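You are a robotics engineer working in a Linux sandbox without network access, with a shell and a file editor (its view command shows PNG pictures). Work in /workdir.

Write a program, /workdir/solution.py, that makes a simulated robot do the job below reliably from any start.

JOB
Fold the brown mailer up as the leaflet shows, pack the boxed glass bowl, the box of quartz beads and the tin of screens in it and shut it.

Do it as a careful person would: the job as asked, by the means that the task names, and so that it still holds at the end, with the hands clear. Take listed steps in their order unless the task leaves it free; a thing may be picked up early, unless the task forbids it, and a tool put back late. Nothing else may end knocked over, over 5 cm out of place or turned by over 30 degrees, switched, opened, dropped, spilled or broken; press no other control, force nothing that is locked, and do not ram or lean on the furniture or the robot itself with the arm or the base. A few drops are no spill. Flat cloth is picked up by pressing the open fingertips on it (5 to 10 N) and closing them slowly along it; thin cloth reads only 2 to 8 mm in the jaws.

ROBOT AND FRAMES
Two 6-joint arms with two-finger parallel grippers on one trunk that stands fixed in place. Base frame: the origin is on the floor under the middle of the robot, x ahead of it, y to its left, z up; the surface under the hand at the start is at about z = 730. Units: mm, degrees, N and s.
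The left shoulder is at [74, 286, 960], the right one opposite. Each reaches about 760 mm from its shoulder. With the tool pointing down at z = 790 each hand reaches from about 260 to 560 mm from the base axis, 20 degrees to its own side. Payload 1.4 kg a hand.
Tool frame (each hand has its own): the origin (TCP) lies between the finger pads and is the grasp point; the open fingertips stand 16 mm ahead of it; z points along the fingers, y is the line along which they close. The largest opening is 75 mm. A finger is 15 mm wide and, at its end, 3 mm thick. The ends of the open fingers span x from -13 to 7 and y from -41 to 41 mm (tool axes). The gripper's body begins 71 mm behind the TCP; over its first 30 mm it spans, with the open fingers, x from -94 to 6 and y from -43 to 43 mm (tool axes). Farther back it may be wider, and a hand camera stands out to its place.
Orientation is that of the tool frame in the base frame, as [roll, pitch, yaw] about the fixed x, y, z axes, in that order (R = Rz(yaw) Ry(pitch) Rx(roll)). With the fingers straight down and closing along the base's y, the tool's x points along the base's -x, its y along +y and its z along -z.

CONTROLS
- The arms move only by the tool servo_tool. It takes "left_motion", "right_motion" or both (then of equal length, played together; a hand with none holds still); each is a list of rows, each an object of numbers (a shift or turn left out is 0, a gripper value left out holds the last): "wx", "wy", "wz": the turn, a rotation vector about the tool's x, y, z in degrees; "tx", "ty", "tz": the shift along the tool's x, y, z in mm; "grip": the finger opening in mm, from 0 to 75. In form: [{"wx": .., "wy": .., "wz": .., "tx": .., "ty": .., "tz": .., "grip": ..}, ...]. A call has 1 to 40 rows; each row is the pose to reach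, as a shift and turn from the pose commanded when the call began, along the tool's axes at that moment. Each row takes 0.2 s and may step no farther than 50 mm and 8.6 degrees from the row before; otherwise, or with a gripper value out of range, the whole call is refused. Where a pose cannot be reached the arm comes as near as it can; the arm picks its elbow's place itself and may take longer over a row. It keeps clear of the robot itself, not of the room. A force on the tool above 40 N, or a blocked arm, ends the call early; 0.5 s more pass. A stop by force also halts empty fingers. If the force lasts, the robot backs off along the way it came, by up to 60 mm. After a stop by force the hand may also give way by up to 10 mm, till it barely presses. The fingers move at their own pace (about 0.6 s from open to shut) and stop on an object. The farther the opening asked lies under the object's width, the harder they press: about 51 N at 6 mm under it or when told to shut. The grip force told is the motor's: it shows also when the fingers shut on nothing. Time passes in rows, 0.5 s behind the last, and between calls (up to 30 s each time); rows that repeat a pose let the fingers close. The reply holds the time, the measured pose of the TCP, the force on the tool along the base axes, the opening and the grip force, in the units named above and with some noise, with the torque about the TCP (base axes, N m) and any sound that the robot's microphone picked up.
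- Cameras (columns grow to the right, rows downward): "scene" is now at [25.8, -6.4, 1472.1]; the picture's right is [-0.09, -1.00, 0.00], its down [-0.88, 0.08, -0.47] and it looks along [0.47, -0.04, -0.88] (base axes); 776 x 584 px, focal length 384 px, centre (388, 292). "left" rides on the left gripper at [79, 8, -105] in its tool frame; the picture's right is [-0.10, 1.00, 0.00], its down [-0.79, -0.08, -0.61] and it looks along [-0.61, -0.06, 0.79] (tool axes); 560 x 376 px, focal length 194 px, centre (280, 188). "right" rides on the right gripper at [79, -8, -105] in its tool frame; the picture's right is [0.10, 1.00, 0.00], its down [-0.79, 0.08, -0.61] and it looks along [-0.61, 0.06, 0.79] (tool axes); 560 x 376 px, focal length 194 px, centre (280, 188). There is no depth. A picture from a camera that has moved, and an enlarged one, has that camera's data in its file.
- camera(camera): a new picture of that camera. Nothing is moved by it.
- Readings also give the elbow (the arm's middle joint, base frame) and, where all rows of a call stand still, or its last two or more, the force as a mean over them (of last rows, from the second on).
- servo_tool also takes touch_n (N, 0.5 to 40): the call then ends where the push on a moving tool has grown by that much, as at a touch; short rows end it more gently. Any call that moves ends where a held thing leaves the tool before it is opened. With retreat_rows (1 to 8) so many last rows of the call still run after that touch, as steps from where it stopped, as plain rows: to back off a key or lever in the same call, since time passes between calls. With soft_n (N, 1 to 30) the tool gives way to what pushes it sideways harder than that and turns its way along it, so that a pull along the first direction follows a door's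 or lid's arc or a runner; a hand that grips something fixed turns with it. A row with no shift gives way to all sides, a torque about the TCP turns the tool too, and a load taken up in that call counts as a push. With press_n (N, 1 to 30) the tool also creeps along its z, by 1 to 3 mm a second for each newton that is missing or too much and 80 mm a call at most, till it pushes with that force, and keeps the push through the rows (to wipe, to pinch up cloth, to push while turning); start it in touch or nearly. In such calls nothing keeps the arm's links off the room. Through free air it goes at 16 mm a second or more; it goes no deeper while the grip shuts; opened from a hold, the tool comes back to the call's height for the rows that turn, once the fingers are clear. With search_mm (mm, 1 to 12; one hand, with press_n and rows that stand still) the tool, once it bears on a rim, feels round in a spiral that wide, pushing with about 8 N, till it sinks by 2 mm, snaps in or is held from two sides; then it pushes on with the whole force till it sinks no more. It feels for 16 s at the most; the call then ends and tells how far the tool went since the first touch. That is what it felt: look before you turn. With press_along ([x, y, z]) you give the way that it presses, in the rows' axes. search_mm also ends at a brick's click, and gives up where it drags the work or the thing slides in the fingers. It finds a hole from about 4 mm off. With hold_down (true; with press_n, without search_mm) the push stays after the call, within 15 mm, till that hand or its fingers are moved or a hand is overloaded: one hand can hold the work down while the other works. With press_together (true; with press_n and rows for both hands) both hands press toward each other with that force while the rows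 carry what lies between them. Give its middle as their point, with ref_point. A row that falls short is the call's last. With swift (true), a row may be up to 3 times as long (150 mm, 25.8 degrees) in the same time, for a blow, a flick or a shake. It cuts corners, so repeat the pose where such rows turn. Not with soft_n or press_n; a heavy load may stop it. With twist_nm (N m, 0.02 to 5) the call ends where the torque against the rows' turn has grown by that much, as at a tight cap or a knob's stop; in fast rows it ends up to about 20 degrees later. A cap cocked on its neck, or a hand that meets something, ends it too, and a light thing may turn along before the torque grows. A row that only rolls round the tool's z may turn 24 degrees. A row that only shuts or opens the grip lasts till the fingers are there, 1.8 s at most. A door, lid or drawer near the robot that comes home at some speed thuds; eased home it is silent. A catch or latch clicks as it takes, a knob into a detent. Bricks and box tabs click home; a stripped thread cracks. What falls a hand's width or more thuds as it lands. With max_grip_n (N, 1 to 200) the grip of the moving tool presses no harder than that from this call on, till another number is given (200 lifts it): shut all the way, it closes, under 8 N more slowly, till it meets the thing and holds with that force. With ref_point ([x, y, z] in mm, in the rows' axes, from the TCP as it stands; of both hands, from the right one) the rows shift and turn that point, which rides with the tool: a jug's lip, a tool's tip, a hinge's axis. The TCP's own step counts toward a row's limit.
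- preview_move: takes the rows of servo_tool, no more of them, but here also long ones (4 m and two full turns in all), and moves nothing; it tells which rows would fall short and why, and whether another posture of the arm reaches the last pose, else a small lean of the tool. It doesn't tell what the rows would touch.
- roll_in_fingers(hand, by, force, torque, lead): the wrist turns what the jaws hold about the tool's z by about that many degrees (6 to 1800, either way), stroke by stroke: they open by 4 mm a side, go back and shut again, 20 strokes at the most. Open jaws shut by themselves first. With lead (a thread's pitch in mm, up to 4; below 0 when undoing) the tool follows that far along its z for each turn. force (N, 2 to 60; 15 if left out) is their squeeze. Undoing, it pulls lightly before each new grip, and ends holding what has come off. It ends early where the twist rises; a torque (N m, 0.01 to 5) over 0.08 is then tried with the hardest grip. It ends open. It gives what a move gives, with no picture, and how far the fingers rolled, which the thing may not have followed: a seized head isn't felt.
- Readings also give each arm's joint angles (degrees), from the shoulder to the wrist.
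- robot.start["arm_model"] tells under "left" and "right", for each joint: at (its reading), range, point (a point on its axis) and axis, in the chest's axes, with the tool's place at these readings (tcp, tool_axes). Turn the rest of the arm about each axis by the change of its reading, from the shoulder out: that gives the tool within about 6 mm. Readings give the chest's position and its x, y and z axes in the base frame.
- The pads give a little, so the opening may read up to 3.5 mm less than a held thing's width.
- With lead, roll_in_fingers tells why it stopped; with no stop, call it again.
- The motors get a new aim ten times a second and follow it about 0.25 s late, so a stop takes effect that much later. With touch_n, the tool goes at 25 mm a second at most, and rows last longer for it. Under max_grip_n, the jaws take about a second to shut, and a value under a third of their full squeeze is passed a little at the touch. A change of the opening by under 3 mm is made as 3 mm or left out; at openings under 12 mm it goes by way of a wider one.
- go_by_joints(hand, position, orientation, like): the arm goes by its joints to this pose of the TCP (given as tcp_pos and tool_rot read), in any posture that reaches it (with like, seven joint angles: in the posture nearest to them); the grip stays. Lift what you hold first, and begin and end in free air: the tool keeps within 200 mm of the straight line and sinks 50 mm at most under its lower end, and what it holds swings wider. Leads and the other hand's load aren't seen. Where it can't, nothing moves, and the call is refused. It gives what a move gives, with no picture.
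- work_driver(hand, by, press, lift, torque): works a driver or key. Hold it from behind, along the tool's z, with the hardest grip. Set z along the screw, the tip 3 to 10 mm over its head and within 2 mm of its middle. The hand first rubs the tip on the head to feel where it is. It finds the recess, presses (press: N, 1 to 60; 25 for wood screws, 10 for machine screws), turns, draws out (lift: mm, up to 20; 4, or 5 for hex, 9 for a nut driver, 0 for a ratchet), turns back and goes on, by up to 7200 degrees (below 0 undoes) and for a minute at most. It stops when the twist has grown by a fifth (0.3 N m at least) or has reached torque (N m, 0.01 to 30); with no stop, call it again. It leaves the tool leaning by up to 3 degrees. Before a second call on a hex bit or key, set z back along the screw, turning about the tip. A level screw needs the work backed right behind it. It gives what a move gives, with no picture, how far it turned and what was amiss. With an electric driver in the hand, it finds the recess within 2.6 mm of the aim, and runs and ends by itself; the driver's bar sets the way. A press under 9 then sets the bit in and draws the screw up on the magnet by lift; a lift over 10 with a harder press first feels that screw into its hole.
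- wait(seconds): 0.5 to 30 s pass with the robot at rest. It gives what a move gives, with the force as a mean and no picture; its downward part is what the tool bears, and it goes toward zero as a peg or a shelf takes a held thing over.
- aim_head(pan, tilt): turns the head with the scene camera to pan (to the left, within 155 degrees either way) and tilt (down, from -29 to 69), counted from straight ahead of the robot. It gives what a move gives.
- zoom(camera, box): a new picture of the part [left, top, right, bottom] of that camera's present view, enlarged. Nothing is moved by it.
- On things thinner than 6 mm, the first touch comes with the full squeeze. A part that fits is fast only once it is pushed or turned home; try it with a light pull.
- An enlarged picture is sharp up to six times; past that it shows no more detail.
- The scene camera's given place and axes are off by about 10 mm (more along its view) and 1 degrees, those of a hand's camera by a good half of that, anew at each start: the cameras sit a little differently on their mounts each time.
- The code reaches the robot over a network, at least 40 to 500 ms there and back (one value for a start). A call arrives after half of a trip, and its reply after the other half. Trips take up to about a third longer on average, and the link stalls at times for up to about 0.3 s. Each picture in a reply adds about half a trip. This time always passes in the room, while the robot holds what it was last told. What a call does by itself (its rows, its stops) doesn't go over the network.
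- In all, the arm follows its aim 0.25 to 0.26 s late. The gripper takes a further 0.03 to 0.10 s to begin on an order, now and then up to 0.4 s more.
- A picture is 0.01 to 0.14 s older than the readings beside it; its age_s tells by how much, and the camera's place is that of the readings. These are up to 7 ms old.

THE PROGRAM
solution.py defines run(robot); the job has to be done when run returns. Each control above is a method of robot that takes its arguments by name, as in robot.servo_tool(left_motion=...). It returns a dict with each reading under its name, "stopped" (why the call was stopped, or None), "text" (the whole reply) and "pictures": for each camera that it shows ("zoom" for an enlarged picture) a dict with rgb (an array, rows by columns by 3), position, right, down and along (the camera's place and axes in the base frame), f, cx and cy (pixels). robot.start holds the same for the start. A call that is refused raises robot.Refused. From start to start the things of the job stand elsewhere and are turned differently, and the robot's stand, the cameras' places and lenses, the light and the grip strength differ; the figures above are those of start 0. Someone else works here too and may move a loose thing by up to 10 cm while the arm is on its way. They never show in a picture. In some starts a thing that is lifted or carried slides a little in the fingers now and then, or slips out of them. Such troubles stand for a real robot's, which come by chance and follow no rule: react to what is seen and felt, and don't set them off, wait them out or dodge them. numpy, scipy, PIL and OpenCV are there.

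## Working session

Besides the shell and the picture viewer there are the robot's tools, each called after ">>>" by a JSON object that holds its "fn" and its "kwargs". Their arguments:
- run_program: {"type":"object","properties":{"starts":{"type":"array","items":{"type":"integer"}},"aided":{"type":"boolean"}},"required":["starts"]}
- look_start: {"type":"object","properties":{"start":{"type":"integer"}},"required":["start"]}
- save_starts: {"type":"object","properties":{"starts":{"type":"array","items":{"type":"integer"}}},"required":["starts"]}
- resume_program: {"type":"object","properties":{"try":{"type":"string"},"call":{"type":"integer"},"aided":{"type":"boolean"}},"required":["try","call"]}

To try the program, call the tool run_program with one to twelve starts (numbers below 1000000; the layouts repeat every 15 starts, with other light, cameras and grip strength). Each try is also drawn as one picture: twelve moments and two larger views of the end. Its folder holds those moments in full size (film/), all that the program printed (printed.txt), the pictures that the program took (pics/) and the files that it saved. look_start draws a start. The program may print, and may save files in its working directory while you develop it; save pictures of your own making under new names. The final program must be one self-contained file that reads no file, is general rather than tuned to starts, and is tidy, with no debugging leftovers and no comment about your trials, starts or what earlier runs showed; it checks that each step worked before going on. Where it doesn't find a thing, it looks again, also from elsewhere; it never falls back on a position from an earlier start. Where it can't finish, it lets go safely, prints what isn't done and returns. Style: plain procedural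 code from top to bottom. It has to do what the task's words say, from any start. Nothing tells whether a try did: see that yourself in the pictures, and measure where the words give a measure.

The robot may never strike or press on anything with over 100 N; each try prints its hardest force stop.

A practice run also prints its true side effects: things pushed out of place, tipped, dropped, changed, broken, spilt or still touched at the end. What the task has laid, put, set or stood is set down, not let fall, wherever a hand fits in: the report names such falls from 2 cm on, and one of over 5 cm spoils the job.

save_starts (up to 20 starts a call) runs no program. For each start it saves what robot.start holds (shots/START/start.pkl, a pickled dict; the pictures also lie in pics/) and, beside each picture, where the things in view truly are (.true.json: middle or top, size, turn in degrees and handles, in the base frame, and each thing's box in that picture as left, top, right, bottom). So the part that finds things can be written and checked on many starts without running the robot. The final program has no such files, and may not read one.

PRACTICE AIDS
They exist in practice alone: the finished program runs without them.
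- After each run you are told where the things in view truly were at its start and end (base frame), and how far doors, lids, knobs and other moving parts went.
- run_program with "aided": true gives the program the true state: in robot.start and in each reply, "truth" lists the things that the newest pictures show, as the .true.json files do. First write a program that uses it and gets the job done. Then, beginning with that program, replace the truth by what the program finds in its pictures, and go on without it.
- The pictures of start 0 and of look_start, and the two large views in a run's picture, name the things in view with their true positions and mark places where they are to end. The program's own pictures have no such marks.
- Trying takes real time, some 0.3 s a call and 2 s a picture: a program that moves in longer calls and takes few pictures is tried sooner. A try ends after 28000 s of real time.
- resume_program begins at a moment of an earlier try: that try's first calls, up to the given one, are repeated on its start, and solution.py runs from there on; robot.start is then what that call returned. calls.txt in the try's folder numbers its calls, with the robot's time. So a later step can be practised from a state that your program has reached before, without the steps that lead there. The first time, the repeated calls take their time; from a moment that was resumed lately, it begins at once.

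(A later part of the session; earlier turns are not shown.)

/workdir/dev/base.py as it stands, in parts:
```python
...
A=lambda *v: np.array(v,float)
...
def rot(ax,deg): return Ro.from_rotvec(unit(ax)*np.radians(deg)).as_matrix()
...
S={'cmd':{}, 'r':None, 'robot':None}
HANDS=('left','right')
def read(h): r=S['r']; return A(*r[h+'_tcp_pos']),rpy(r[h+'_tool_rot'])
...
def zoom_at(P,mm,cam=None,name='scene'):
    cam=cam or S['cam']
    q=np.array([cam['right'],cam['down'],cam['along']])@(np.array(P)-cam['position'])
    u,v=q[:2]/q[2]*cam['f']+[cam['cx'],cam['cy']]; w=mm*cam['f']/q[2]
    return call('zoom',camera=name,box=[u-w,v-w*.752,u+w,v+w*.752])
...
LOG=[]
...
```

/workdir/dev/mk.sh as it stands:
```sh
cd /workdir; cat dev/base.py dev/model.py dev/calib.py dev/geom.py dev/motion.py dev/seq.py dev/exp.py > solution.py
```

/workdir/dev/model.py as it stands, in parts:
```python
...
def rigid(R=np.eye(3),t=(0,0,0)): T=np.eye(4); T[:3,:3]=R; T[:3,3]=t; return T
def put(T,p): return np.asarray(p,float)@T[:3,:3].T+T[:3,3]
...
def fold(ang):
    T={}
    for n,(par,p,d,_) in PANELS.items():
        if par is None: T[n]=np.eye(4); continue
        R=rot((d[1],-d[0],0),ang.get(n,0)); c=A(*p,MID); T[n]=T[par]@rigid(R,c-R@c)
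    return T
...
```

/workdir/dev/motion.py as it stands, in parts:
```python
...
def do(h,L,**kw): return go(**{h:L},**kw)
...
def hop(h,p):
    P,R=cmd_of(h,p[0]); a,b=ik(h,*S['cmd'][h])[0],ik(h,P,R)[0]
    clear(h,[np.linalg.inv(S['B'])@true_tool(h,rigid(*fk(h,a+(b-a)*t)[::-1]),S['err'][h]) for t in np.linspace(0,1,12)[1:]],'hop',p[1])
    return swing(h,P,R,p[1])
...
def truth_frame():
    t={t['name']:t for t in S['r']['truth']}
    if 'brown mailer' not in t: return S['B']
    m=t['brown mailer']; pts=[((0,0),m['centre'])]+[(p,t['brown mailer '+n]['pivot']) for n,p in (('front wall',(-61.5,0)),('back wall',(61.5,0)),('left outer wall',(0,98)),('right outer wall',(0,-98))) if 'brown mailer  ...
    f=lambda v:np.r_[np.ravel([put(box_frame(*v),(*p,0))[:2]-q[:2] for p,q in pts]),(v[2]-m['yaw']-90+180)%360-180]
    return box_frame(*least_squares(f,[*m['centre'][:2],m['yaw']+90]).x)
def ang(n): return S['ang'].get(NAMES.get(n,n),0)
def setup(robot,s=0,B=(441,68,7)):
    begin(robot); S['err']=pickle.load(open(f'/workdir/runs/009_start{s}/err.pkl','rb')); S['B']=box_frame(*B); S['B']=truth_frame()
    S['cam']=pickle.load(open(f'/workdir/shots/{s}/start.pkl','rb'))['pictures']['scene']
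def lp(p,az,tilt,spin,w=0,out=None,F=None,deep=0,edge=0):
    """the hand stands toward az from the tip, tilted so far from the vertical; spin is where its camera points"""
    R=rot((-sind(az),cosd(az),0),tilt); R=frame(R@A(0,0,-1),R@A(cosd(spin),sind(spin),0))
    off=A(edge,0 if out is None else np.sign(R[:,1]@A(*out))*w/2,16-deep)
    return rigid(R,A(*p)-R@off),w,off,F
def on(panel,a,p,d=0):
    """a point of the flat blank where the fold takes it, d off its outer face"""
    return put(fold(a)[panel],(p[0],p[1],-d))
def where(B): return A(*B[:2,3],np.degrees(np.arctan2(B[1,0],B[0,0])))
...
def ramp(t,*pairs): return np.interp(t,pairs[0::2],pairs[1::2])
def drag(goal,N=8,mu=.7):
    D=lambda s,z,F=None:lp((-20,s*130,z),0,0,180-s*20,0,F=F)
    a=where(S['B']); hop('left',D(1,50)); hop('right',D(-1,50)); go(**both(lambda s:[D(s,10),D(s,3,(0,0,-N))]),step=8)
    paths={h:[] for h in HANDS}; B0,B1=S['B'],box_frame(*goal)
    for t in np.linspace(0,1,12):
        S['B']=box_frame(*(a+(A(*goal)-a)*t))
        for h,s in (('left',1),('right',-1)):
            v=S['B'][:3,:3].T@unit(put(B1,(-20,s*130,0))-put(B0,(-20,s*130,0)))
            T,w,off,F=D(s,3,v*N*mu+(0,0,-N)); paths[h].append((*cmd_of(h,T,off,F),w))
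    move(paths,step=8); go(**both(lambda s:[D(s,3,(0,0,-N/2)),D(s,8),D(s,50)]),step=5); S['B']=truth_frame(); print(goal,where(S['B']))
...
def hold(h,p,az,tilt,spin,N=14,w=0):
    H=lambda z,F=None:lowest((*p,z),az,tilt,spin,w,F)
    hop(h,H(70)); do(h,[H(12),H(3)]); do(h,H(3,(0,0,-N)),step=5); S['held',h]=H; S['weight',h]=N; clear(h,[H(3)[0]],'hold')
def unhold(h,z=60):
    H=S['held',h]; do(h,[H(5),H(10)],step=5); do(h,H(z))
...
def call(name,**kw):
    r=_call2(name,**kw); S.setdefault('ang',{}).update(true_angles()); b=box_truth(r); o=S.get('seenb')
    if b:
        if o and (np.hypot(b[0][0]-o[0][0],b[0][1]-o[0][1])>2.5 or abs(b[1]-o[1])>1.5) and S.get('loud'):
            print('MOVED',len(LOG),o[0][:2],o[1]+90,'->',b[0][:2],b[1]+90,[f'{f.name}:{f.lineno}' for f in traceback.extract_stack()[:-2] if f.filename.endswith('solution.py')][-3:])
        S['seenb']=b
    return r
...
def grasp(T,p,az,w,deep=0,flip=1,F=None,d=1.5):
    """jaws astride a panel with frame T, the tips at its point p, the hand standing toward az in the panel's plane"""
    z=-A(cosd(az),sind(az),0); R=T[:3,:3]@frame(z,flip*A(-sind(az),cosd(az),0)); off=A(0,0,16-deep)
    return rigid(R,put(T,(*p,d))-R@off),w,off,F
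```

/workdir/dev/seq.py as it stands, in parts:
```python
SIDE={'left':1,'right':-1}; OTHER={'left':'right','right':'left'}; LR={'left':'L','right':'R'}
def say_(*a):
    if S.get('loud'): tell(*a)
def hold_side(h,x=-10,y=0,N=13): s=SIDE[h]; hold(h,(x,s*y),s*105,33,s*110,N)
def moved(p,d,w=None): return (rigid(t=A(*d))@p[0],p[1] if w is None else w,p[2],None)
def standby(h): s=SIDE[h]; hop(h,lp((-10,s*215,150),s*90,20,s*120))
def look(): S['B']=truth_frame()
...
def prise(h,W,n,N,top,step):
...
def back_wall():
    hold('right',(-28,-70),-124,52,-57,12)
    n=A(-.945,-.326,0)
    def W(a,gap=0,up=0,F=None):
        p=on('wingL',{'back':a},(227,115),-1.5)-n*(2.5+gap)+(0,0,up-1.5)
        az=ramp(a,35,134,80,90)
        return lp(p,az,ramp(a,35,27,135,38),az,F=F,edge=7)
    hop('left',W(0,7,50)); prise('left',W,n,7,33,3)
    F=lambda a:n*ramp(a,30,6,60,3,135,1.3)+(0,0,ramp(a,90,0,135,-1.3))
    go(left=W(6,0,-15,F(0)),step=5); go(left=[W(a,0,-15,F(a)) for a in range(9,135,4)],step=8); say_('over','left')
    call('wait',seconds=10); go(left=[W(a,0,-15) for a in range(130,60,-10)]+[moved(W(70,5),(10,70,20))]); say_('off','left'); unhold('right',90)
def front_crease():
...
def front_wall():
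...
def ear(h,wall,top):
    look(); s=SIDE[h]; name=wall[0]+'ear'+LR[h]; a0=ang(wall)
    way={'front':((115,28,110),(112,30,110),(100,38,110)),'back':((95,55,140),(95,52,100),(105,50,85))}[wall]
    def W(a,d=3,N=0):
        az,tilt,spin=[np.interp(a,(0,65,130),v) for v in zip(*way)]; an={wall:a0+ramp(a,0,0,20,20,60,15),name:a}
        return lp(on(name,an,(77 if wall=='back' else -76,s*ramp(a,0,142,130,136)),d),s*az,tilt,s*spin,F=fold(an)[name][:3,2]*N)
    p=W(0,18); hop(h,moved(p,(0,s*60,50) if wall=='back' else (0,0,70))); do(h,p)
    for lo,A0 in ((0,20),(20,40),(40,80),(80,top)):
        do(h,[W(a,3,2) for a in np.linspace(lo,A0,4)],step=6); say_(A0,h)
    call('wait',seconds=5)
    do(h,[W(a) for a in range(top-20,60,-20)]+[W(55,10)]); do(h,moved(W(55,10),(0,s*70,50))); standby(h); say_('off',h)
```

>>> {"fn": "run_program", "kwargs": {"starts": [0], "aided": true}}

```text
start 0: the program ran to its end; ended at 302 s after 109 calls; force stops 0; side effects: none; picture: runs/053_start0/film.png
truly, at the start (base frame, mm): brown mailer middle [441.0, 68.0, 731.0], turned -83.0 degrees; boxed glass bowl middle [322.0, -175.0, 742.0], turned 13.0 degrees; brown mailer inside top [445.0, 68.0, 733.0], turned -83.0 degrees; box of quartz beads middle [299.0, -296.0, 739.0], turned -43.0 degrees; tin of screens middle [421.0, -313.0, 739.0], turned -63.0 degrees; brown mailer front wall middle [349.0, 57.0, 731.0], turned to 0.0 degrees (shut 90.0, open 0.0); brown mailer right front ear middle [364.0, -65.0, 731.0], turned to -0.0 degrees (shut 90.0, open 0.0); brown mailer left front ear middle [336.0, 178.0, 731.0], turned to -0.0 degrees (shut 90.0, open 0.0); brown mailer right inner wall middle [464.0, -130.0, 731.0], turned to 0.0 degrees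 (shut 90.0, open 0.0); brown mailer right wall top middle [460.0, -96.0, 731.0], turned to 0.0 degrees (shut 90.0, open 0.0); brown mailer right outer wall middle [456.0, -62.0, 731.0], turned to 0.0 degrees (shut 90.0, open 0.0); brown mailer left outer wall middle [426.0, 197.0, 731.0], turned to 0.0 degrees (shut 90.0, open 0.0); brown mailer left wall top middle [422.0, 231.0, 731.0], turned to 0.0 degrees (shut 90.0, open 0.0); mailer leaflet middle [649.0, -285.0, 863.0], turned -90.0 degrees; brown mailer back wall middle [534.0, 78.0, 731.0], turned to -0.0 degrees (shut 90.0, open 0.0); brown mailer left inner wall middle [418.0, 265.0, 731.0], turned to 0.0 degrees (shut 90.0, open 0.0)
truly, at the end (base frame, mm): brown mailer middle [395.0, 153.0, 731.0], turned -66.0 degrees; boxed glass bowl middle [322.0, -175.0, 742.0], turned 13.0 degrees; brown mailer inside top [399.0, 155.0, 733.0], turned -66.0 degrees; box of quartz beads middle [299.0, -296.0, 739.0], turned -43.0 degrees; tin of screens middle [385.0, -286.0, 739.0], turned -39.0 degrees; brown mailer right inner wall middle [477.0, -29.0, 732.0], turned to -0.0 degrees (shut 90.0, open 0.0); brown mailer right wall top middle [463.0, 3.0, 732.0], turned to 1.1 degrees (shut 90.0, open 0.0); brown mailer right outer wall middle [448.0, 35.0, 732.0], turned to 0.0 degrees (shut 90.0, open 0.0); brown mailer right front ear middle [382.0, 13.0, 761.0], turned to -1.5 degrees (shut 90.0, open 0.0); brown mailer right back ear middle [511.0, 71.0, 760.0], turned to 0.1 degrees (shut 90.0, open 0.0); brown mailer right lid wing middle [534.0, 95.0, 848.0], turned to 0.0 degrees (shut 90.0, open 0.0); brown mailer left lid wing middle [443.0, 296.0, 848.0], turned to 1.3 degrees (shut 90.0, open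 0.0); brown mailer left inner wall middle [314.0, 335.0, 732.0], turned to -0.0 degrees (shut 90.0, open 0.0); brown mailer left wall top middle [328.0, 303.0, 732.0], turned to 0.3 degrees (shut 90.0, open 0.0); brown mailer left front ear middle [282.0, 236.0, 761.0], turned to -1.2 degrees (shut 90.0, open 0.0); brown mailer left back ear middle [396.0, 265.0, 769.0], turned to 75.1 degrees (shut 90.0, open 0.0)
truly, parts that move: brown mailer front wall turns from 90 (shut) to 0 (open) degrees: 0 at the start, 0 to 135.2 on the way, 75.6 at the end; brown mailer right front ear turns from 90 (shut) to 0 (open) degrees: -0 at the start, -1.8 to 14.2 on the way, -1.5 at the end; brown mailer left front ear turns from 90 (shut) to 0 (open) degrees: -0 at the start, -1.8 to 0.1 on the way, -1.2 at the end; brown mailer right inner wall turns from 90 (shut) to 0 (open) degrees: 0 at the start, 0 to 0 on the way, -0 at the end; brown mailer right wall top turns from 90 (shut) to 0 (open) degrees: 0 at the start, 0 to 2.3 on the way, 1.1 at the end; brown mailer right outer wall turns from 90 (shut) to 0 (open) degrees: 0 at the start, -2.2 to 2.1 on the way, 0 at the end; brown mailer left outer wall turns from 90 (shut) to 0 (open) degrees: 0 at the start, 0 to 1.1 on the way, 0.4 at the end; brown mailer left wall top turns from 90 (shut) to 0 (open) degrees: 0 at the start, 0 to 0.5 on the way, 0.3 at the end
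L': 0.0, 'wingL': 1.4, 'lid': 1.0, 'bearR': 0.1, 'tuck': 0.1, 'wingR': 0.0}
20 r [ -50. -142.   16.] F [-8. -4.  7.] front=102 fearR=14 back=73 box[388, 141, 732],17,0 
40 r [ -47. -138.   14.] F [-12.  -7.  10.] front=105 topR=2 outerR=-2 box[389, 142, 732],18,1 
MOVED 64 [389, 142] 18 -> [396, 152] 24 ['ear:475', 'do:320', 'go:315']
80 r [ -35. -119.    8.] F [-7. -8.  6.] box[396, 152, 732],24,1 
130 r [-43. -92.   9.] F [ -9. -14.   9.] box[397, 154, 732],25,0 
off r [  -9. -215.  151.] F [-8. -0. -0.] front=80 fearR=1 outerR=0 box[397, 154, 731],25,0 
MARGIN right -26 [ 24.  91.  14.  67.  56. -34.]
SHORT right row 1 (row 1: the arm can't take that pose from this posture; short by 25.0 mm and 0.0 degrees)
MARGIN right -18 [ 24.  91.  14.  69.  56. -34.]
SHORT right row 2 (row 2: the arm can't take that pose from this posture; short by 7.0 mm and 0.0 degrees)
20 r [  25. -193.   60.] F [0. 1. 5.]  the right forearm leant on something, up to 13 N
MARGIN right -4 [ 25.  90.  14.  69.  55. -45.]
SHORT right row 9 (row 9: the arm can't take that pose from this posture; short by 7.0 mm and 1.0 degrees)
40 r [  50. -155.   42.] F [ 0.  5. 11.]  the right forearm leant on something, up to 20 N
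80 r [  -9. -103.   10.] F [ 4. -0. -2.]  the right forearm leant on something, up to 18 N
130 r [  6. -72.  10.] F [ 7.  0. -4.]  
off r [  13. -205.   82.] F [-3.  1. -1.]  the right forearm leant on something, up to 4 N
SHORT left row 1 (row 1: the arm would meet the robot's body; short by 4.0 mm and 0.0 degrees)
SHORT left row 1 (row 1: the arm would meet the robot's body; short by 6.0 mm and 0.0 degrees)
20 l [-85. 143.  63.] F [ 1. -0.  2.] front=77 fearR=-2 box[396, 154, 731],25,0 
SHORT left row 1 (row 1: the arm would meet the robot's body; short by 6.0 mm and 0.0 degrees)
40 l [-85. 143.  63.] F [ 1. -1.  2.]  
SHORT left row 1 (row 1: the arm would meet the robot's body; short by 6.0 mm and 0.0 degrees)
80 l [-85. 143.  63.] F [-1.  0.  2.]  
SHORT left row 1 (row 1: the arm would meet the robot's body; short by 4.0 mm and 0.0 degrees)
130 l [-84. 142.  61.] F [-1.  2.  1.]  
SHORT left row 1 (row 1: the arm would meet the robot's body; short by 25.0 mm and 2.0 degrees)
off l [-10. 215. 152.] F [-1. -0. -2.]  
20 l [ 47. 140.  18.] F [ 3. -0. -1.] bearL=26  
40 l [ 33. 131.  19.] F [ 3.  1. -4.] bearL=47  
80 l [ 17. 105.  21.] F [ 1.  2. -0.] bearL=84  
130 l [32. 71. 22.] F [-2.  2.  1.] back=70 bearL=129  
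off l [ -9. 216. 151.] F [ 2. -0. -2.] bearL=75
```

View /workdir/runs/053_start0/film.png

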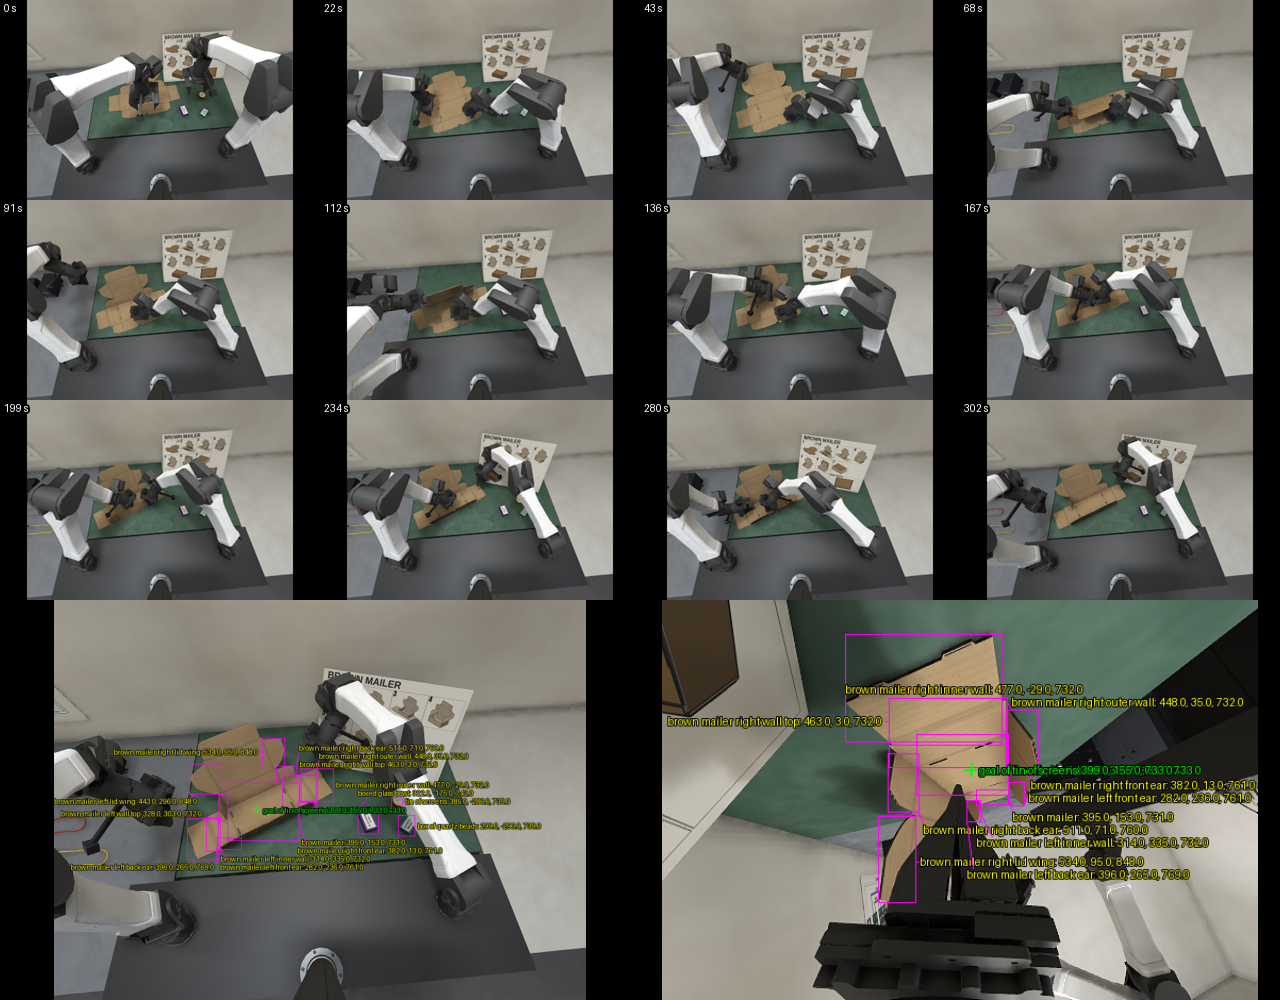

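```bash
cd /workdir; cat > /tmp/t.py <<'E'
import pickle
L=pickle.load(open('/workdir/runs/053_start0/log.pkl','rb')); last=None
for i,(n,kw,r,c) in enumerate(L):
    for t in r.get('truth',[]):
        if t['name']=='tin of screens' and t['centre']!=last: last=t['centre']; print(i+1,last,r.get('clock'),r.get('right_tcp_pos'))
E
python3 /tmp/t.py
```

```text
1 [421.0, -313.0, 739.0] 2.3 [334.4, -210.0, 941.9]
73 [396.0, -295.0, 739.0] 218.6 [506.5, 23.0, 785.2]
74 [385.0, -286.0, 739.0] 222.1 [432.6, 47.4, 752.7]
```

```bash
cd /workdir
python3 - <<'E'
s=open('dev/seq.py').read()
s=s.replace("'front':((115,28,110),(112,30,110),(100,38,110))","'front':((95,54,120),(92,50,110),(88,45,100))").replace("a0+ramp(a,0,0,20,20,60,15)","a0+ramp(a,0,0,20,6)")
s=s.replace("moved(p,(0,s*60,50) if wall=='back' else (0,0,70))","moved(p,(0,s*60,50))")
open('dev/seq.py','w').write(s)
s=open('dev/motion.py').read()
s=s.replace("def drag(goal,N=8,mu=.7):\n    D=lambda s,z,F=None:lp((-20,s*130,z),0,0,180-s*20,0,F=F)","def drag(goal,N=8,mu=.7,tilt=0):\n    S['B']=truth_frame(); D=lambda s,z,F=None:lp((-20,s*135,z),s*100,tilt,180-s*(60 if tilt else 20),0,F=F)")
open('dev/motion.py','w').write(s)
s=open('dev/seq.py').read()
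s=s.replace("say_('off','left'); unhold('right',90)","say_('off','left'); standby('left'); unhold('right',90); standby('right')")
open('dev/seq.py','w').write(s)
E
cat > dev/exp.py <<'E'
def main(robot):
    setup(robot); drag((370,140,18)); back_wall(); drag((385,120,0),tilt=15); standby('left'); front_crease(); front_wall(); print('CALL',len(LOG),ang('front'),ang('back')); S['loud']=1
    for h in HANDS[::-1]:
        look(); hold_side(OTHER[h]); ear(h,'front',130); ear(h,'back',130); unhold(OTHER[h]); standby(OTHER[h])
    call('camera',camera='scene')
E
sh dev/mk.sh
```

```text
(no output)
```

>>> {"fn": "run_program", "kwargs": {"starts": [0], "aided": true}}

```text
start 0: the program ran to its end; ended at 329 s after 117 calls; force stops 0; side effects: none; picture: runs/054_start0/film.png
truly, at the start (base frame, mm): brown mailer middle [441.0, 68.0, 731.0], turned -83.0 degrees; boxed glass bowl middle [322.0, -175.0, 742.0], turned 13.0 degrees; brown mailer inside top [445.0, 68.0, 733.0], turned -83.0 degrees; box of quartz beads middle [299.0, -296.0, 739.0], turned -43.0 degrees; tin of screens middle [421.0, -313.0, 739.0], turned -63.0 degrees; brown mailer front wall middle [349.0, 57.0, 731.0], turned to 0.0 degrees (shut 90.0, open 0.0); brown mailer right front ear middle [364.0, -65.0, 731.0], turned to -0.0 degrees (shut 90.0, open 0.0); brown mailer left front ear middle [336.0, 178.0, 731.0], turned to -0.0 degrees (shut 90.0, open 0.0); brown mailer right inner wall middle [464.0, -130.0, 731.0], turned to 0.0 degrees (shut 90.0, open 0.0); brown mailer right wall top middle [460.0, -96.0, 731.0], turned to 0.0 degrees (shut 90.0, open 0.0); brown mailer right outer wall middle [456.0, -62.0, 731.0], turned to 0.0 degrees (shut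 90.0, open 0.0); brown mailer left outer wall middle [426.0, 197.0, 731.0], turned to 0.0 degrees (shut 90.0, open 0.0); brown mailer left wall top middle [422.0, 231.0, 731.0], turned to 0.0 degrees (shut 90.0, open 0.0); mailer leaflet middle [649.0, -285.0, 863.0], turned -90.0 degrees; brown mailer back wall middle [534.0, 78.0, 731.0], turned to -0.0 degrees (shut 90.0, open 0.0); brown mailer left inner wall middle [418.0, 265.0, 731.0], turned to 0.0 degrees (shut 90.0, open 0.0)
truly, at the end (base frame, mm): brown mailer middle [382.0, 135.0, 731.0], turned -76.0 degrees; boxed glass bowl middle [346.0, -161.0, 742.0], turned 15.0 degrees; brown mailer inside top [386.0, 136.0, 733.0], turned -76.0 degrees; box of quartz beads middle [299.0, -296.0, 739.0], turned -43.0 degrees; tin of screens middle [421.0, -313.0, 739.0], turned -63.0 degrees; brown mailer left lid wing middle [454.0, 267.0, 849.0], turned to 1.3 degrees (shut 90.0, open 0.0); brown mailer right inner wall middle [431.0, -58.0, 732.0], turned to -0.0 degrees (shut 90.0, open 0.0); brown mailer left inner wall middle [334.0, 328.0, 732.0], turned to -0.0 degrees (shut 90.0, open 0.0); brown mailer right lid wing middle [508.0, 53.0, 848.0], turned to 0.0 degrees (shut 90.0, open 0.0); brown mailer right wall top middle [422.0, -25.0, 732.0], turned to 0.4 degrees (shut 90.0, open 0.0); brown mailer left wall top middle [342.0, 295.0, 732.0], turned to 0.4 degrees (shut 90.0, open 0.0); brown mailer right front ear middle [363.0, 26.0, 768.0], turned to 77.5 degrees (shut 90.0, open 0.0); brown mailer left front ear middle [314.0, 223.0, 768.0], turned to 75.7 degrees (shut 90.0, open 0.0); brown mailer right back ear middle [454.0, 47.0, 769.0], turned to 73.1 degrees (shut 90.0, open 0.0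); brown mailer left back ear middle [404.0, 246.0, 769.0], turned to 75.1 degrees (shut 90.0, open 0.0); brown mailer right outer wall middle [414.0, 9.0, 732.0], turned to 0.0 degrees (shut 90.0, open 0.0)
truly, parts that move: brown mailer front wall turns from 90 (shut) to 0 (open) degrees: 0 at the start, 0 to 130.9 on the way, 72.6 at the end; brown mailer right front ear turns from 90 (shut) to 0 (open) degrees: -0 at the start, -0 to 133.3 on the way, 77.5 at the end; brown mailer left front ear turns from 90 (shut) to 0 (open) degrees: -0 at the start, -3.1 to 130.4 on the way, 75.7 at the end; brown mailer right inner wall turns from 90 (shut) to 0 (open) degrees: 0 at the start, 0 to 0 on the way, -0 at the end; brown mailer right wall top turns from 90 (shut) to 0 (open) degrees: 0 at the start, 0 to 0.5 on the way, 0.4 at the end; brown mailer right outer wall turns from 90 (shut) to 0 (open) degrees: 0 at the start, -0.1 to 2.1 on the way, 0 at the end; brown mailer left outer wall turns from 90 (shut) to 0 (open) degrees: 0 at the start, -0.1 to 1.6 on the way, 0.1 at the end; brown mailer left wall top turns from 90 (shut) to 0 (open) degrees: 0 at the start, 0 to 0.6 on the way, 0.4 at the end
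(370, 140, 18) [372.2 135.   16.9]
(385, 120, 0) [364.3 129.3  13.2]
2.2
NEAR hold left 51 ['front_wall', 'hold'] lid=1@0/1 tuck=4@0/1
CALL 64 77.3 72.7
20 r [ -44. -142.   19.] F [-5. -1.  3.] front=79 fearR=32 back=73 lid=5 box[380, 136, 731],14,0 
40 r [ -32. -131.   22.] F [-5. -2.  2.] front=78 fearR=49 box[381, 136, 731],14,0 
80 r [ -20. -104.   25.] F [ 2. -2.  0.] fearR=84  
130 r [-33. -69.  21.] F [ 4. -1.  0.] front=73 fearR=133  
off r [  -9. -215.  149.] F [-3. -0. -1.] fearR=78  
20 r [  49. -137.   19.] F [ 7.  0. -3.] bearR=27  the right forearm leant on something, up to 7 N
40 r [  37. -131.   22.] F [ 7. -0. -3.] back=74 bearR=44  
80 r [  21. -104.   27.] F [ 6.  0. -3.] bearR=85  
130 r [ 32. -72.  25.] F [-3. -2.  0.] back=70 bearR=126  
off r [  -9. -216.  148.] F [-5. -0. -1.] bearR=73  
20 l [-46. 140.  19.] F [-2.  1. -1.] front=76 fearL=33 box[382, 135, 731],14,0 
40 l [-33. 131.  22.] F [-3.  0.  0.] fearL=50  
80 l [-24. 104.  26.] F [ 1.  1. -4.] fearL=83  
130 l [-34.  71.  24.] F [-2.  0. -1.] front=73 fearL=130  
off l [ -9. 213. 148.] F [-2. -0. -1.] fearL=76  
20 l [ 49. 138.  20.] F [ 4.  3. -3.] bearL=26  
40 l [ 39. 131.  24.] F [ 2.  2. -4.] bearL=43  
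80 l [ 22. 103.  28.] F [ 3.  2. -2.] back=72 bearL=87  
130 l [35. 71. 29.] F [0. 2. 2.] back=68 bearL=129  
off l [ -9. 215. 152.] F [5. 2. 0.] bearL=75
```

```bash
cd /workdir
cat > dev/exp.py <<'E'
def over(top,secs):
    look(); h='right'; n=A(1,0,0); a0=ang('front')
    def W(a,d=3,N=0):
        an={'front':a}; return lp(on('front',an,(-112,-65),d),-100,30,-100,F=fold(an)['front'][:3,2]*N)
    hop(h,moved(W(a0,20),(0,0,50))); do(h,W(a0,20))
    for A0 in range(120,top+1,15):
        do(h,[W(a,3,5) for a in ((a0,90,105,120) if A0==120 else (A0-7,A0))],step=6); say_(A0,h)
    for t in secs: call('wait',seconds=t)
    say_('held',h); do(h,[W(a) for a in range(top-10,60,-10)]+[W(65,15),moved(W(65,15),(0,0,50))]); o=[ang('front')]
    for t in (5,30,30,30): call('wait',seconds=t); o.append(ang('front'))
    print('rest',top,secs,o)
def main(robot):
    setup(robot); drag((380,140,12)); back_wall(); front_crease(); front_wall(); print('CALL',len(LOG),ang('front'),ang('back')); S['loud']=1
    look(); hold('left',(25,10),105,31,120,12)
    over(135,[30,30]); over(165,[10]); over(165,[30,30,30])
    call('camera',camera='scene')
E
sh dev/mk.sh
```

```text
(no output)
```

>>> {"fn": "run_program", "kwargs": {"starts": [0], "aided": true}}

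```text
start 0: the program ran to its end; ended at 710 s after 104 calls; force stops 0; side effects: spares mailer is still touched; picture: runs/055_start0/film.png
truly, at the start (base frame, mm): brown mailer middle [441.0, 68.0, 731.0], turned -83.0 degrees; boxed glass bowl middle [322.0, -175.0, 742.0], turned 13.0 degrees; brown mailer inside top [445.0, 68.0, 733.0], turned -83.0 degrees; box of quartz beads middle [299.0, -296.0, 739.0], turned -43.0 degrees; tin of screens middle [421.0, -313.0, 739.0], turned -63.0 degrees; brown mailer front wall middle [349.0, 57.0, 731.0], turned to 0.0 degrees (shut 90.0, open 0.0); brown mailer right front ear middle [364.0, -65.0, 731.0], turned to -0.0 degrees (shut 90.0, open 0.0); brown mailer left front ear middle [336.0, 178.0, 731.0], turned to -0.0 degrees (shut 90.0, open 0.0); brown mailer right inner wall middle [464.0, -130.0, 731.0], turned to 0.0 degrees (shut 90.0, open 0.0); brown mailer right wall top middle [460.0, -96.0, 731.0], turned to 0.0 degrees (shut 90.0, open 0.0); brown mailer right outer wall middle [456.0, -62.0, 731.0], turned to 0.0 degrees (shut 90.0, open 0.0); brown mailer left outer wall middle [426.0, 197.0, 731.0], turned to 0.0 degrees (shut 90.0, open 0.0); brown mailer left wall top middle [422.0, 231.0, 731.0], turned to 0.0 degrees (shut 90.0, open 0.0); mailer leaflet middle [649.0, -285.0, 863.0], turned -90.0 degrees; brown mailer back wall middle [534.0, 78.0, 731.0], turned to -0.0 degrees (shut 90.0, open 0.0); brown mailer left inner wall middle [418.0, 265.0, 731.0], turned to 0.0 degrees (shut 90.0, open 0.0)
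truly, at the end (base frame, mm): brown mailer middle [394.0, 144.0, 731.0], turned -74.0 degrees; boxed glass bowl middle [322.0, -175.0, 742.0], turned 13.0 degrees; brown mailer inside top [398.0, 145.0, 733.0], turned -74.0 degrees; box of quartz beads middle [299.0, -296.0, 739.0], turned -43.0 degrees; tin of screens middle [421.0, -313.0, 739.0], turned -63.0 degrees; brown mailer back wall middle [464.0, 164.0, 761.0], turned to 70.7 degrees (shut 90.0, open 0.0); brown mailer front wall middle [338.0, 128.0, 763.0], turned to 94.5 degrees (shut 90.0, open 0.0); brown mailer right front ear middle [352.0, 12.0, 763.0], turned to -38.8 degrees (shut 90.0, open 0.0); brown mailer left back ear middle [430.0, 281.0, 760.0], turned to 0.0 degrees (shut 90.0, open 0.0); brown mailer left outer wall middle [359.0, 269.0, 731.0], turned to 0.0 degrees (shut 90.0, open 0.0); brown mailer lid middle [492.0, 172.0, 848.0], turned to 0.4 degrees (shut 90.0, open 0.0); brown mailer left front ear middle [289.0, 236.0, 763.0], turned to -38.8 degrees (shut 90.0, open 0.0); brown mailer right back ear middle [496.0, 46.0, 760.0], turned to -0.0 degrees (shut 90.0, open 0.0); brown mailer right outer wall middle [429.0, 19.0, 731.0], turned to 0.0 degrees (shut 90.0, open 0.0); brown mailer left wall top middle [350.0, 303.0, 732.0], turned to 0.2 degrees (shut 90.0, open 0.0); brown mailer left lid wing middle [463.0, 278.0, 849.0], turned to 0.7 degrees (shut 90.0, open 0.0)
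truly, parts that move: brown mailer front wall turns from 90 (shut) to 0 (open) degrees: 0 at the start, 0 to 158 on the way, 94.5 at the end; brown mailer right front ear turns from 90 (shut) to 0 (open) degrees: -0 at the start, -68.8 to 0.2 on the way, -38.8 at the end; brown mailer left front ear turns from 90 (shut) to 0 (open) degrees: -0 at the start, -68.8 to 0.1 on the way, -38.8 at the end; brown mailer right inner wall turns from 90 (shut) to 0 (open) degrees: 0 at the start, -0.1 to 0 on the way, -0.1 at the end; brown mailer right wall top turns from 90 (shut) to 0 (open) degrees: 0 at the start, 0 to 0.3 on the way, 0.1 at the end; brown mailer right outer wall turns from 90 (shut) to 0 (open) degrees: 0 at the start, 0 to 2.1 on the way, 0 at the end; brown mailer left outer wall turns from 90 (shut) to 0 (open) degrees: 0 at the start, -0.1 to 1.4 on the way, 0 at the end; brown mailer left wall top turns from 90 (shut) to 0 (open) degrees: 0 at the start, 0 to 0.6 on the way, 0.2 at the end
(380, 140, 12) [380.8 136.1  11.5]
2.0
CALL 63 78.9 71.0
120 r [-30. -65.  49.] F [-8. -2.  2.] front=125 back=71 box[392, 145, 731],16,0 
135 r [-21. -66.  42.] F [-8. -2.  6.] front=136 fearR=-2 fearL=-2  
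held r [-21. -66.  41.] F [-2. -1.  5.] fearR=-5 fearL=-5 box[393, 144, 731],16,0 
rest 135 [30, 30] [81.5, 81.5, 81.5, 81.4, 81.4]
120 r [-28. -65.  50.] F [-8. -2.  2.] front=125 fearR=-1 fearL=-1  
135 r [-21. -66.  43.] F [-1.  1.  4.] front=136  
150 r [-16. -66.  35.] F [-7. -3. 12.] front=144 fearR=-18 fearL=-18  
165 r [-14. -64.  28.] F [-9. -7. 21.] front=151 fearR=-43 fearL=-43  
held r [-14. -63.  28.] F [-7. -6. 21.] fearR=-48 fearL=-48  
rest 165 [10] [90.6, 90.5, 90.5, 90.5, 90.5]
120 r [-27. -66.  49.] F [-7. -3.  2.] front=128 fearR=-25 fearL=-25 box[394, 144, 731],16,0 
135 r [-19. -68.  41.] F [-4. -1.  4.] front=138  
150 r [-14. -68.  33.] F [-1. -0.  7.] front=148 fearR=-34 fearL=-34  
165 r [-13. -66.  25.] F [-9. -5. 15.] front=155 fearR=-58 fearL=-58  
held r [-11. -65.  24.] F [-4. -4. 11.] front=158 fearR=-69 fearL=-69 box[394, 145, 731],16,0 
rest 165 [30, 30, 30] [94.6, 94.6, 94.6, 94.6, 94.5]
```

```bash
cd /workdir
cat >> dev/seq.py <<'E'
def chain(al,th,s): n='L' if s>0 else 'R'; return {'outer'+n:al,'top'+n:th/2,'inner'+n:th/2}
def side_up(h,N=7):
    look(); s=SIDE[h]; n=A(0,-s,0); L=LR[h]; hold_side(OTHER[h],-5,-10)
    def W(a,gap=0,up=0,F=None):
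        p=on('inner'+L,chain(a,0,s),(0,s*228.5),-1.5)-n*(2.5+gap)+(0,0,up-1.5)
        return lp(p,0,0,180,F=F)
    hop(h,W(0,7,50)); prise(h,W,n,N,36,2)
    def U(a,r,d=3,N=0):
        an=chain(a,0,s); return lp(on('inner'+L,an,(0,s*r),d),s*90,ramp(a,0,40,90,20),s*ramp(a,0,150,90,170),F=fold(an)['inner'+L][:3,2]*N)
    a0=ang('outer'+L); do(h,[U(2,240,0),U(3,222,0)],step=6); say_('under',h)
    for lo,A0 in ((a0,30),(30,60),(60,90)):
        do(h,[U(a,ramp(a,20,220,60,190,90,170),3,2) for a in np.linspace(lo,A0,4)],step=6); say_(A0,h)
    call('wait',seconds=10); do(h,[U(a,170) for a in (75,60,45)]+[U(40,240,10)]); say_('off',h); standby(h); unhold(OTHER[h]); standby(OTHER[h])
def roll(h):
    look(); s=SIDE[h]; L=LR[h]; hold_side(OTHER[h],-5,60); a0=ang('outer'+L); t0=ang('top'+L)+ang('inner'+L)
    def U(a,th,r,w,d=3,N=0):
        an=chain(a,th,s); return lp(on('inner'+L,an,(0,s*(168.3+r)),d),s*90,ramp(a+th,50,30,150,10,200,0),180,w,out=(0,-s,0),F=fold(an)['inner'+L][:3,2]*N)
    hop(h,U(a0,t0,80,10,20)); do(h,U(a0,t0,45,10,15)); do(h,[U(a,t0,45,10,4,1.5) for a in np.linspace(a0,90,4)],step=8); say_('up',h)
    for th in (20,40,60,80,100,120):
        do(h,[U(92,t,45,ramp(th,20,10,60,70),ramp(t,0,4,90,1),3) for t in (th-10,th)],step=5); say_(th,h)
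    zoom_at(put(S['B'],(0,0,50)),200)
    for th in (140,155,170,180):
        do(h,[U(90,t,45,ramp(th,120,70,140,45,180,10),0) for t in (th-5,th,th)],step=5); say_(th,h); print(S['r'][h+'_width'])
    call('wait',seconds=5); p=U(90,180,45,10,0); do(h,[moved(p,(0,0,0),30)]*3+[moved(p,(0,0,80),30)]); say_('off',h); standby(h); unhold(OTHER[h]); standby(OTHER[h])
E
cat > dev/exp.py <<'E'
def main(robot):
    setup(robot); drag((362,140,8)); back_wall(); front_crease(); front_wall()
    for h in HANDS[::-1]:
        look(); hold_side(OTHER[h]); ear(h,'front',145); ear(h,'back',145); unhold(OTHER[h]); standby(OTHER[h])
    print('CALL',len(LOG),where(S['B']),S['ang']); S['loud']=1; S['told']=dict(S['ang'])
    side_up('left'); print('CALL',len(LOG)); roll('left'); zoom_at(put(S['B'],(0,0,50)),200)
E
sh dev/mk.sh
```

```text
(no output)
```

>>> {"fn": "run_program", "kwargs": {"starts": [0], "aided": true}}

```text
start 0: the program ran to its end; ended at 403 s after 139 calls; force stops 0; side effects: spares mailer is still touched; picture: runs/056_start0/film.png
truly, at the start (base frame, mm): brown mailer middle [441.0, 68.0, 731.0], turned -83.0 degrees; boxed glass bowl middle [322.0, -175.0, 742.0], turned 13.0 degrees; brown mailer inside top [445.0, 68.0, 733.0], turned -83.0 degrees; box of quartz beads middle [299.0, -296.0, 739.0], turned -43.0 degrees; tin of screens middle [421.0, -313.0, 739.0], turned -63.0 degrees; brown mailer front wall middle [349.0, 57.0, 731.0], turned to 0.0 degrees (shut 90.0, open 0.0); brown mailer right front ear middle [364.0, -65.0, 731.0], turned to -0.0 degrees (shut 90.0, open 0.0); brown mailer left front ear middle [336.0, 178.0, 731.0], turned to -0.0 degrees (shut 90.0, open 0.0); brown mailer right inner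 wall middle [464.0, -130.0, 731.0], turned to 0.0 degrees (shut 90.0, open 0.0); brown mailer right wall top middle [460.0, -96.0, 731.0], turned to 0.0 degrees (shut 90.0, open 0.0); brown mailer right outer wall middle [456.0, -62.0, 731.0], turned to 0.0 degrees (shut 90.0, open 0.0); brown mailer left outer wall middle [426.0, 197.0, 731.0], turned to 0.0 degrees (shut 90.0, open 0.0); brown mailer left wall top middle [422.0, 231.0, 731.0], turned to 0.0 degrees (shut 90.0, open 0.0); mailer leaflet middle [649.0, -285.0, 863.0], turned -90.0 degrees; brown mailer back wall middle [534.0, 78.0, 731.0], turned to -0.0 degrees (shut 90.0, open 0.0); brown mailer left inner wall middle [418.0, 265.0, 731.0], turned to 0.0 degrees (shut 90.0, open 0.0)
truly, at the end (base frame, mm): brown mailer middle [383.0, 139.0, 731.0], turned -79.0 degrees; boxed glass bowl middle [347.0, -162.0, 742.0], turned 14.0 degrees; brown mailer inside top [387.0, 140.0, 733.0], turned -79.0 degrees; box of quartz beads middle [299.0, -296.0, 739.0], turned -43.0 degrees; tin of screens middle [421.0, -313.0, 739.0], turned -63.0 degrees; brown mailer left inner wall middle [347.0, 332.0, 750.0], turned to -0.0 degrees (shut 90.0, open 0.0); brown mailer front wall middle [312.0, 125.0, 761.0], turned to 69.1 degrees (shut 90.0, open 0.0); brown mailer left wall top middle [353.0, 300.0, 739.0], turned to 13.3 degrees (shut 90.0, open 0.0); brown mailer back wall middle [456.0, 153.0, 760.0], turned to 66.2 degrees (shut 90.0, open 0.0); brown mailer left front ear middle [319.0, 226.0, 769.0], turned to 85.2 degrees (shut 90.0, open 0.0); brown mailer left back ear middle [413.0, 245.0, 770.0], turned to 82.5 degrees (shut 90.0, open 0.0); brown mailer right front ear middle [355.0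, 35.0, 769.0], turned to 86.3 degrees (shut 90.0, open 0.0); brown mailer left outer wall middle [359.0, 266.0, 735.0], turned to 5.7 degrees (shut 90.0, open 0.0); brown mailer right back ear middle [449.0, 51.0, 770.0], turned to 82.8 degrees (shut 90.0, open 0.0); brown mailer right outer wall middle [407.0, 11.0, 732.0], turned to 0.0 degrees (shut 90.0, open 0.0); brown mailer lid middle [491.0, 159.0, 844.0], turned to 1.1 degrees (shut 90.0, open 0.0)
truly, parts that move: brown mailer front wall turns from 90 (shut) to 0 (open) degrees: 0 at the start, 0 to 128.6 on the way, 69.1 at the end; brown mailer right front ear turns from 90 (shut) to 0 (open) degrees: -0 at the start, -0 to 147.8 on the way, 86.3 at the end; brown mailer left front ear turns from 90 (shut) to 0 (open) degrees: -0 at the start, -4.3 to 145.8 on the way, 85.2 at the end; brown mailer right inner wall turns from 90 (shut) to 0 (open) degrees: 0 at the start, 0 to 0 on the way, -0 at the end; brown mailer right wall top turns from 90 (shut) to 0 (open) degrees: 0 at the start, 0 to 0.3 on the way, 0.2 at the end; brown mailer right outer wall turns from 90 (shut) to 0 (open) degrees: 0 at the start, 0 to 2.1 on the way, 0 at the end; brown mailer left outer wall turns from 90 (shut) to 0 (open) degrees: 0 at the start, -0.1 to 24.6 on the way, 5.7 at the end; brown mailer left wall top turns from 90 (shut) to 0 (open) degrees: 0 at the start, -0.5 to 35.3 on the way, 13.3 at the end
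(362, 140, 8) [365.  134.3   7.7]
2.0
CALL 110 [382.6 138.4  10.8] {'front': 69.2, 'fearR': 86.3, 'fearL': 85.3, 'innerR': -0.0, 'topR': 0.2, 'outerR': 0.1, 'outerL': 0.1, 'topL': 0.4, 'back': 66.3, 'innerL': -0.0, 'bearL': 82.6, 'wingL': 0.7, 'lid': 1.2, 'bearR': 82.9, 'tuck': 0.2, 'wingR': 0.0}
NEAR hold right 113 ['side_up', 'hold_side', 'hold'] fearR=3@0/1
12.0 l [  0. 223.  26.] F [ 2.  7. -1.] outerL=4 topL=8 innerL=8 box[383, 139, 731],11,0 
36 l [  1. 184.  76.] F [ 0.  1. -3.] outerL=1 topL=-0 innerL=-1  
prise 36 False l [  1. 184.  76.] F [ 0.  1. -3.]  
12.0 l [  0. 224.  26.] F [ 0.  5. -1.] outerL=4 topL=8 innerL=7  
36 l [  0. 184.  77.] F [-1.  1. -2.] outerL=0 topL=2 innerL=-2  
prise 36 False l [  0. 184.  77.] F [-1.  1. -2.]  
12.0 l [ -0. 223.  26.] F [-0.  6. -2.] outerL=2 topL=12 innerL=8  
36 l [ -1. 191.  77.] F [ 3.  3. -1.] outerL=15 topL=35 innerL=14  
prise 36 False l [ -1. 191.  77.] F [ 3.  3. -1.]  
12.0 l [  1. 218.  27.] F [ 4.  5. -1.] outerL=0 topL=28 innerL=8  
36 l [  1. 186.  77.] F [ 0.  1. -2.] outerL=24 topL=32 innerL=10  
prise 36 False l [  1. 186.  77.] F [ 0.  1. -2.]  
12.0 l [  1. 215.  26.] F [ 0.  3. -0.] outerL=3  
36 l [  0. 186.  76.] F [ 1.  1. -2.] outerL=25  
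prise 36 False l [  0. 186.  76.] F [ 1.  1. -2.]  
gave up prise
```

```bash
cd /workdir
python3 - <<'E'
s=open('dev/seq.py').read()
i=s.index('def side_up'); j=s.index('def roll')
s=s[:i]+'''def side_crease(h):
    look(); s=SIDE[h]; g=OTHER[h]; hold(h,(25,s*112),s*100,40,s*110,12); b0=ang('back')
    def G(a,b,w,F=None):
        c=A(0,s*98,1.5); R=rot((-s,0,0),a); M=rigid(R,c-R@c); n='wing'+LR[g]
        T=M@fold({'back':b})[n]; o=grasp(M@fold({'back':86})[n],(195,-s*118),-s*ramp(a,0,35,38,45),w,flip=-s)[0][:3,:3]; off=A(0,0,16)
        return rigid(o,put(T,(195,-s*116,1.5))-o@off),w,off,F
    hop(g,moved(G(0,b0,40),(0,-s*50,20))); do(g,G(0,b0,40)); do(g,[G(0,b0+2,20),G(0,b0+4,0),G(0,b0+4,0),G(0,b0+4,0)]); say_('grip',g)
    for lo,a in ((0,12),(12,25),(25,38)):
        do(g,[G(t,76,0,F=rot((-s,0,0),t)@A(0,s*1,1.5)) for t in np.linspace(lo,a,5)[1:]],step=6); say_(a,g)
    call('wait',seconds=5)
    do(g,[G(t,76,0) for t in (30,22,16)],step=8); unhold(h,50); do(h,moved(S['held',h](50),(0,s*20,50))); do(g,[G(t,76,0) for t in (8,0)]+[G(0,b0,20),G(0,b0,36),G(0,b0,36),moved(G(0,b0,36),(0,-s*50,10))],step=8); standby(g); standby(h); say_('off',g)
def side_up(h):
    look(); s=SIDE[h]; L=LR[h]; hold_side(OTHER[h],-5,20); a0=ang('outer'+L)
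    def U(a,r,d=3,N=0):
        an=chain(a,0,s); return lp(on('inner'+L,an,(0,s*r),d),s*90,ramp(a,15,45,90,20),s*ramp(a,0,150,90,170),F=fold(an)['inner'+L][:3,2]*N)
    hop(h,U(a0+20,270)); do(h,[U(a0,250,12),U(a0,218,12)],step=10); say_('under',h)
    for lo,A0 in ((a0,30),(30,60),(60,90)):
        do(h,[U(a,ramp(a,20,218,60,190,90,170),3,1.5) for a in np.linspace(lo,A0,4)],step=6); say_(A0,h)
    call('wait',seconds=10); do(h,[U(a,170) for a in (75,60,45)]+[U(40,240,10)]); say_('off',h); standby(h); unhold(OTHER[h]); standby(OTHER[h])
'''+s[j:]
s=s.replace("lp((-10,s*215,150),s*90,20,s*120)","lp((-10,s*225,165),s*90,20,s*120)")
open('dev/seq.py','w').write(s)
E
sed -i "s/side_up('left'); print/side_crease('left'); side_up('left'); print/" dev/exp.py
sh dev/mk.sh
```

```text
(no output)
```

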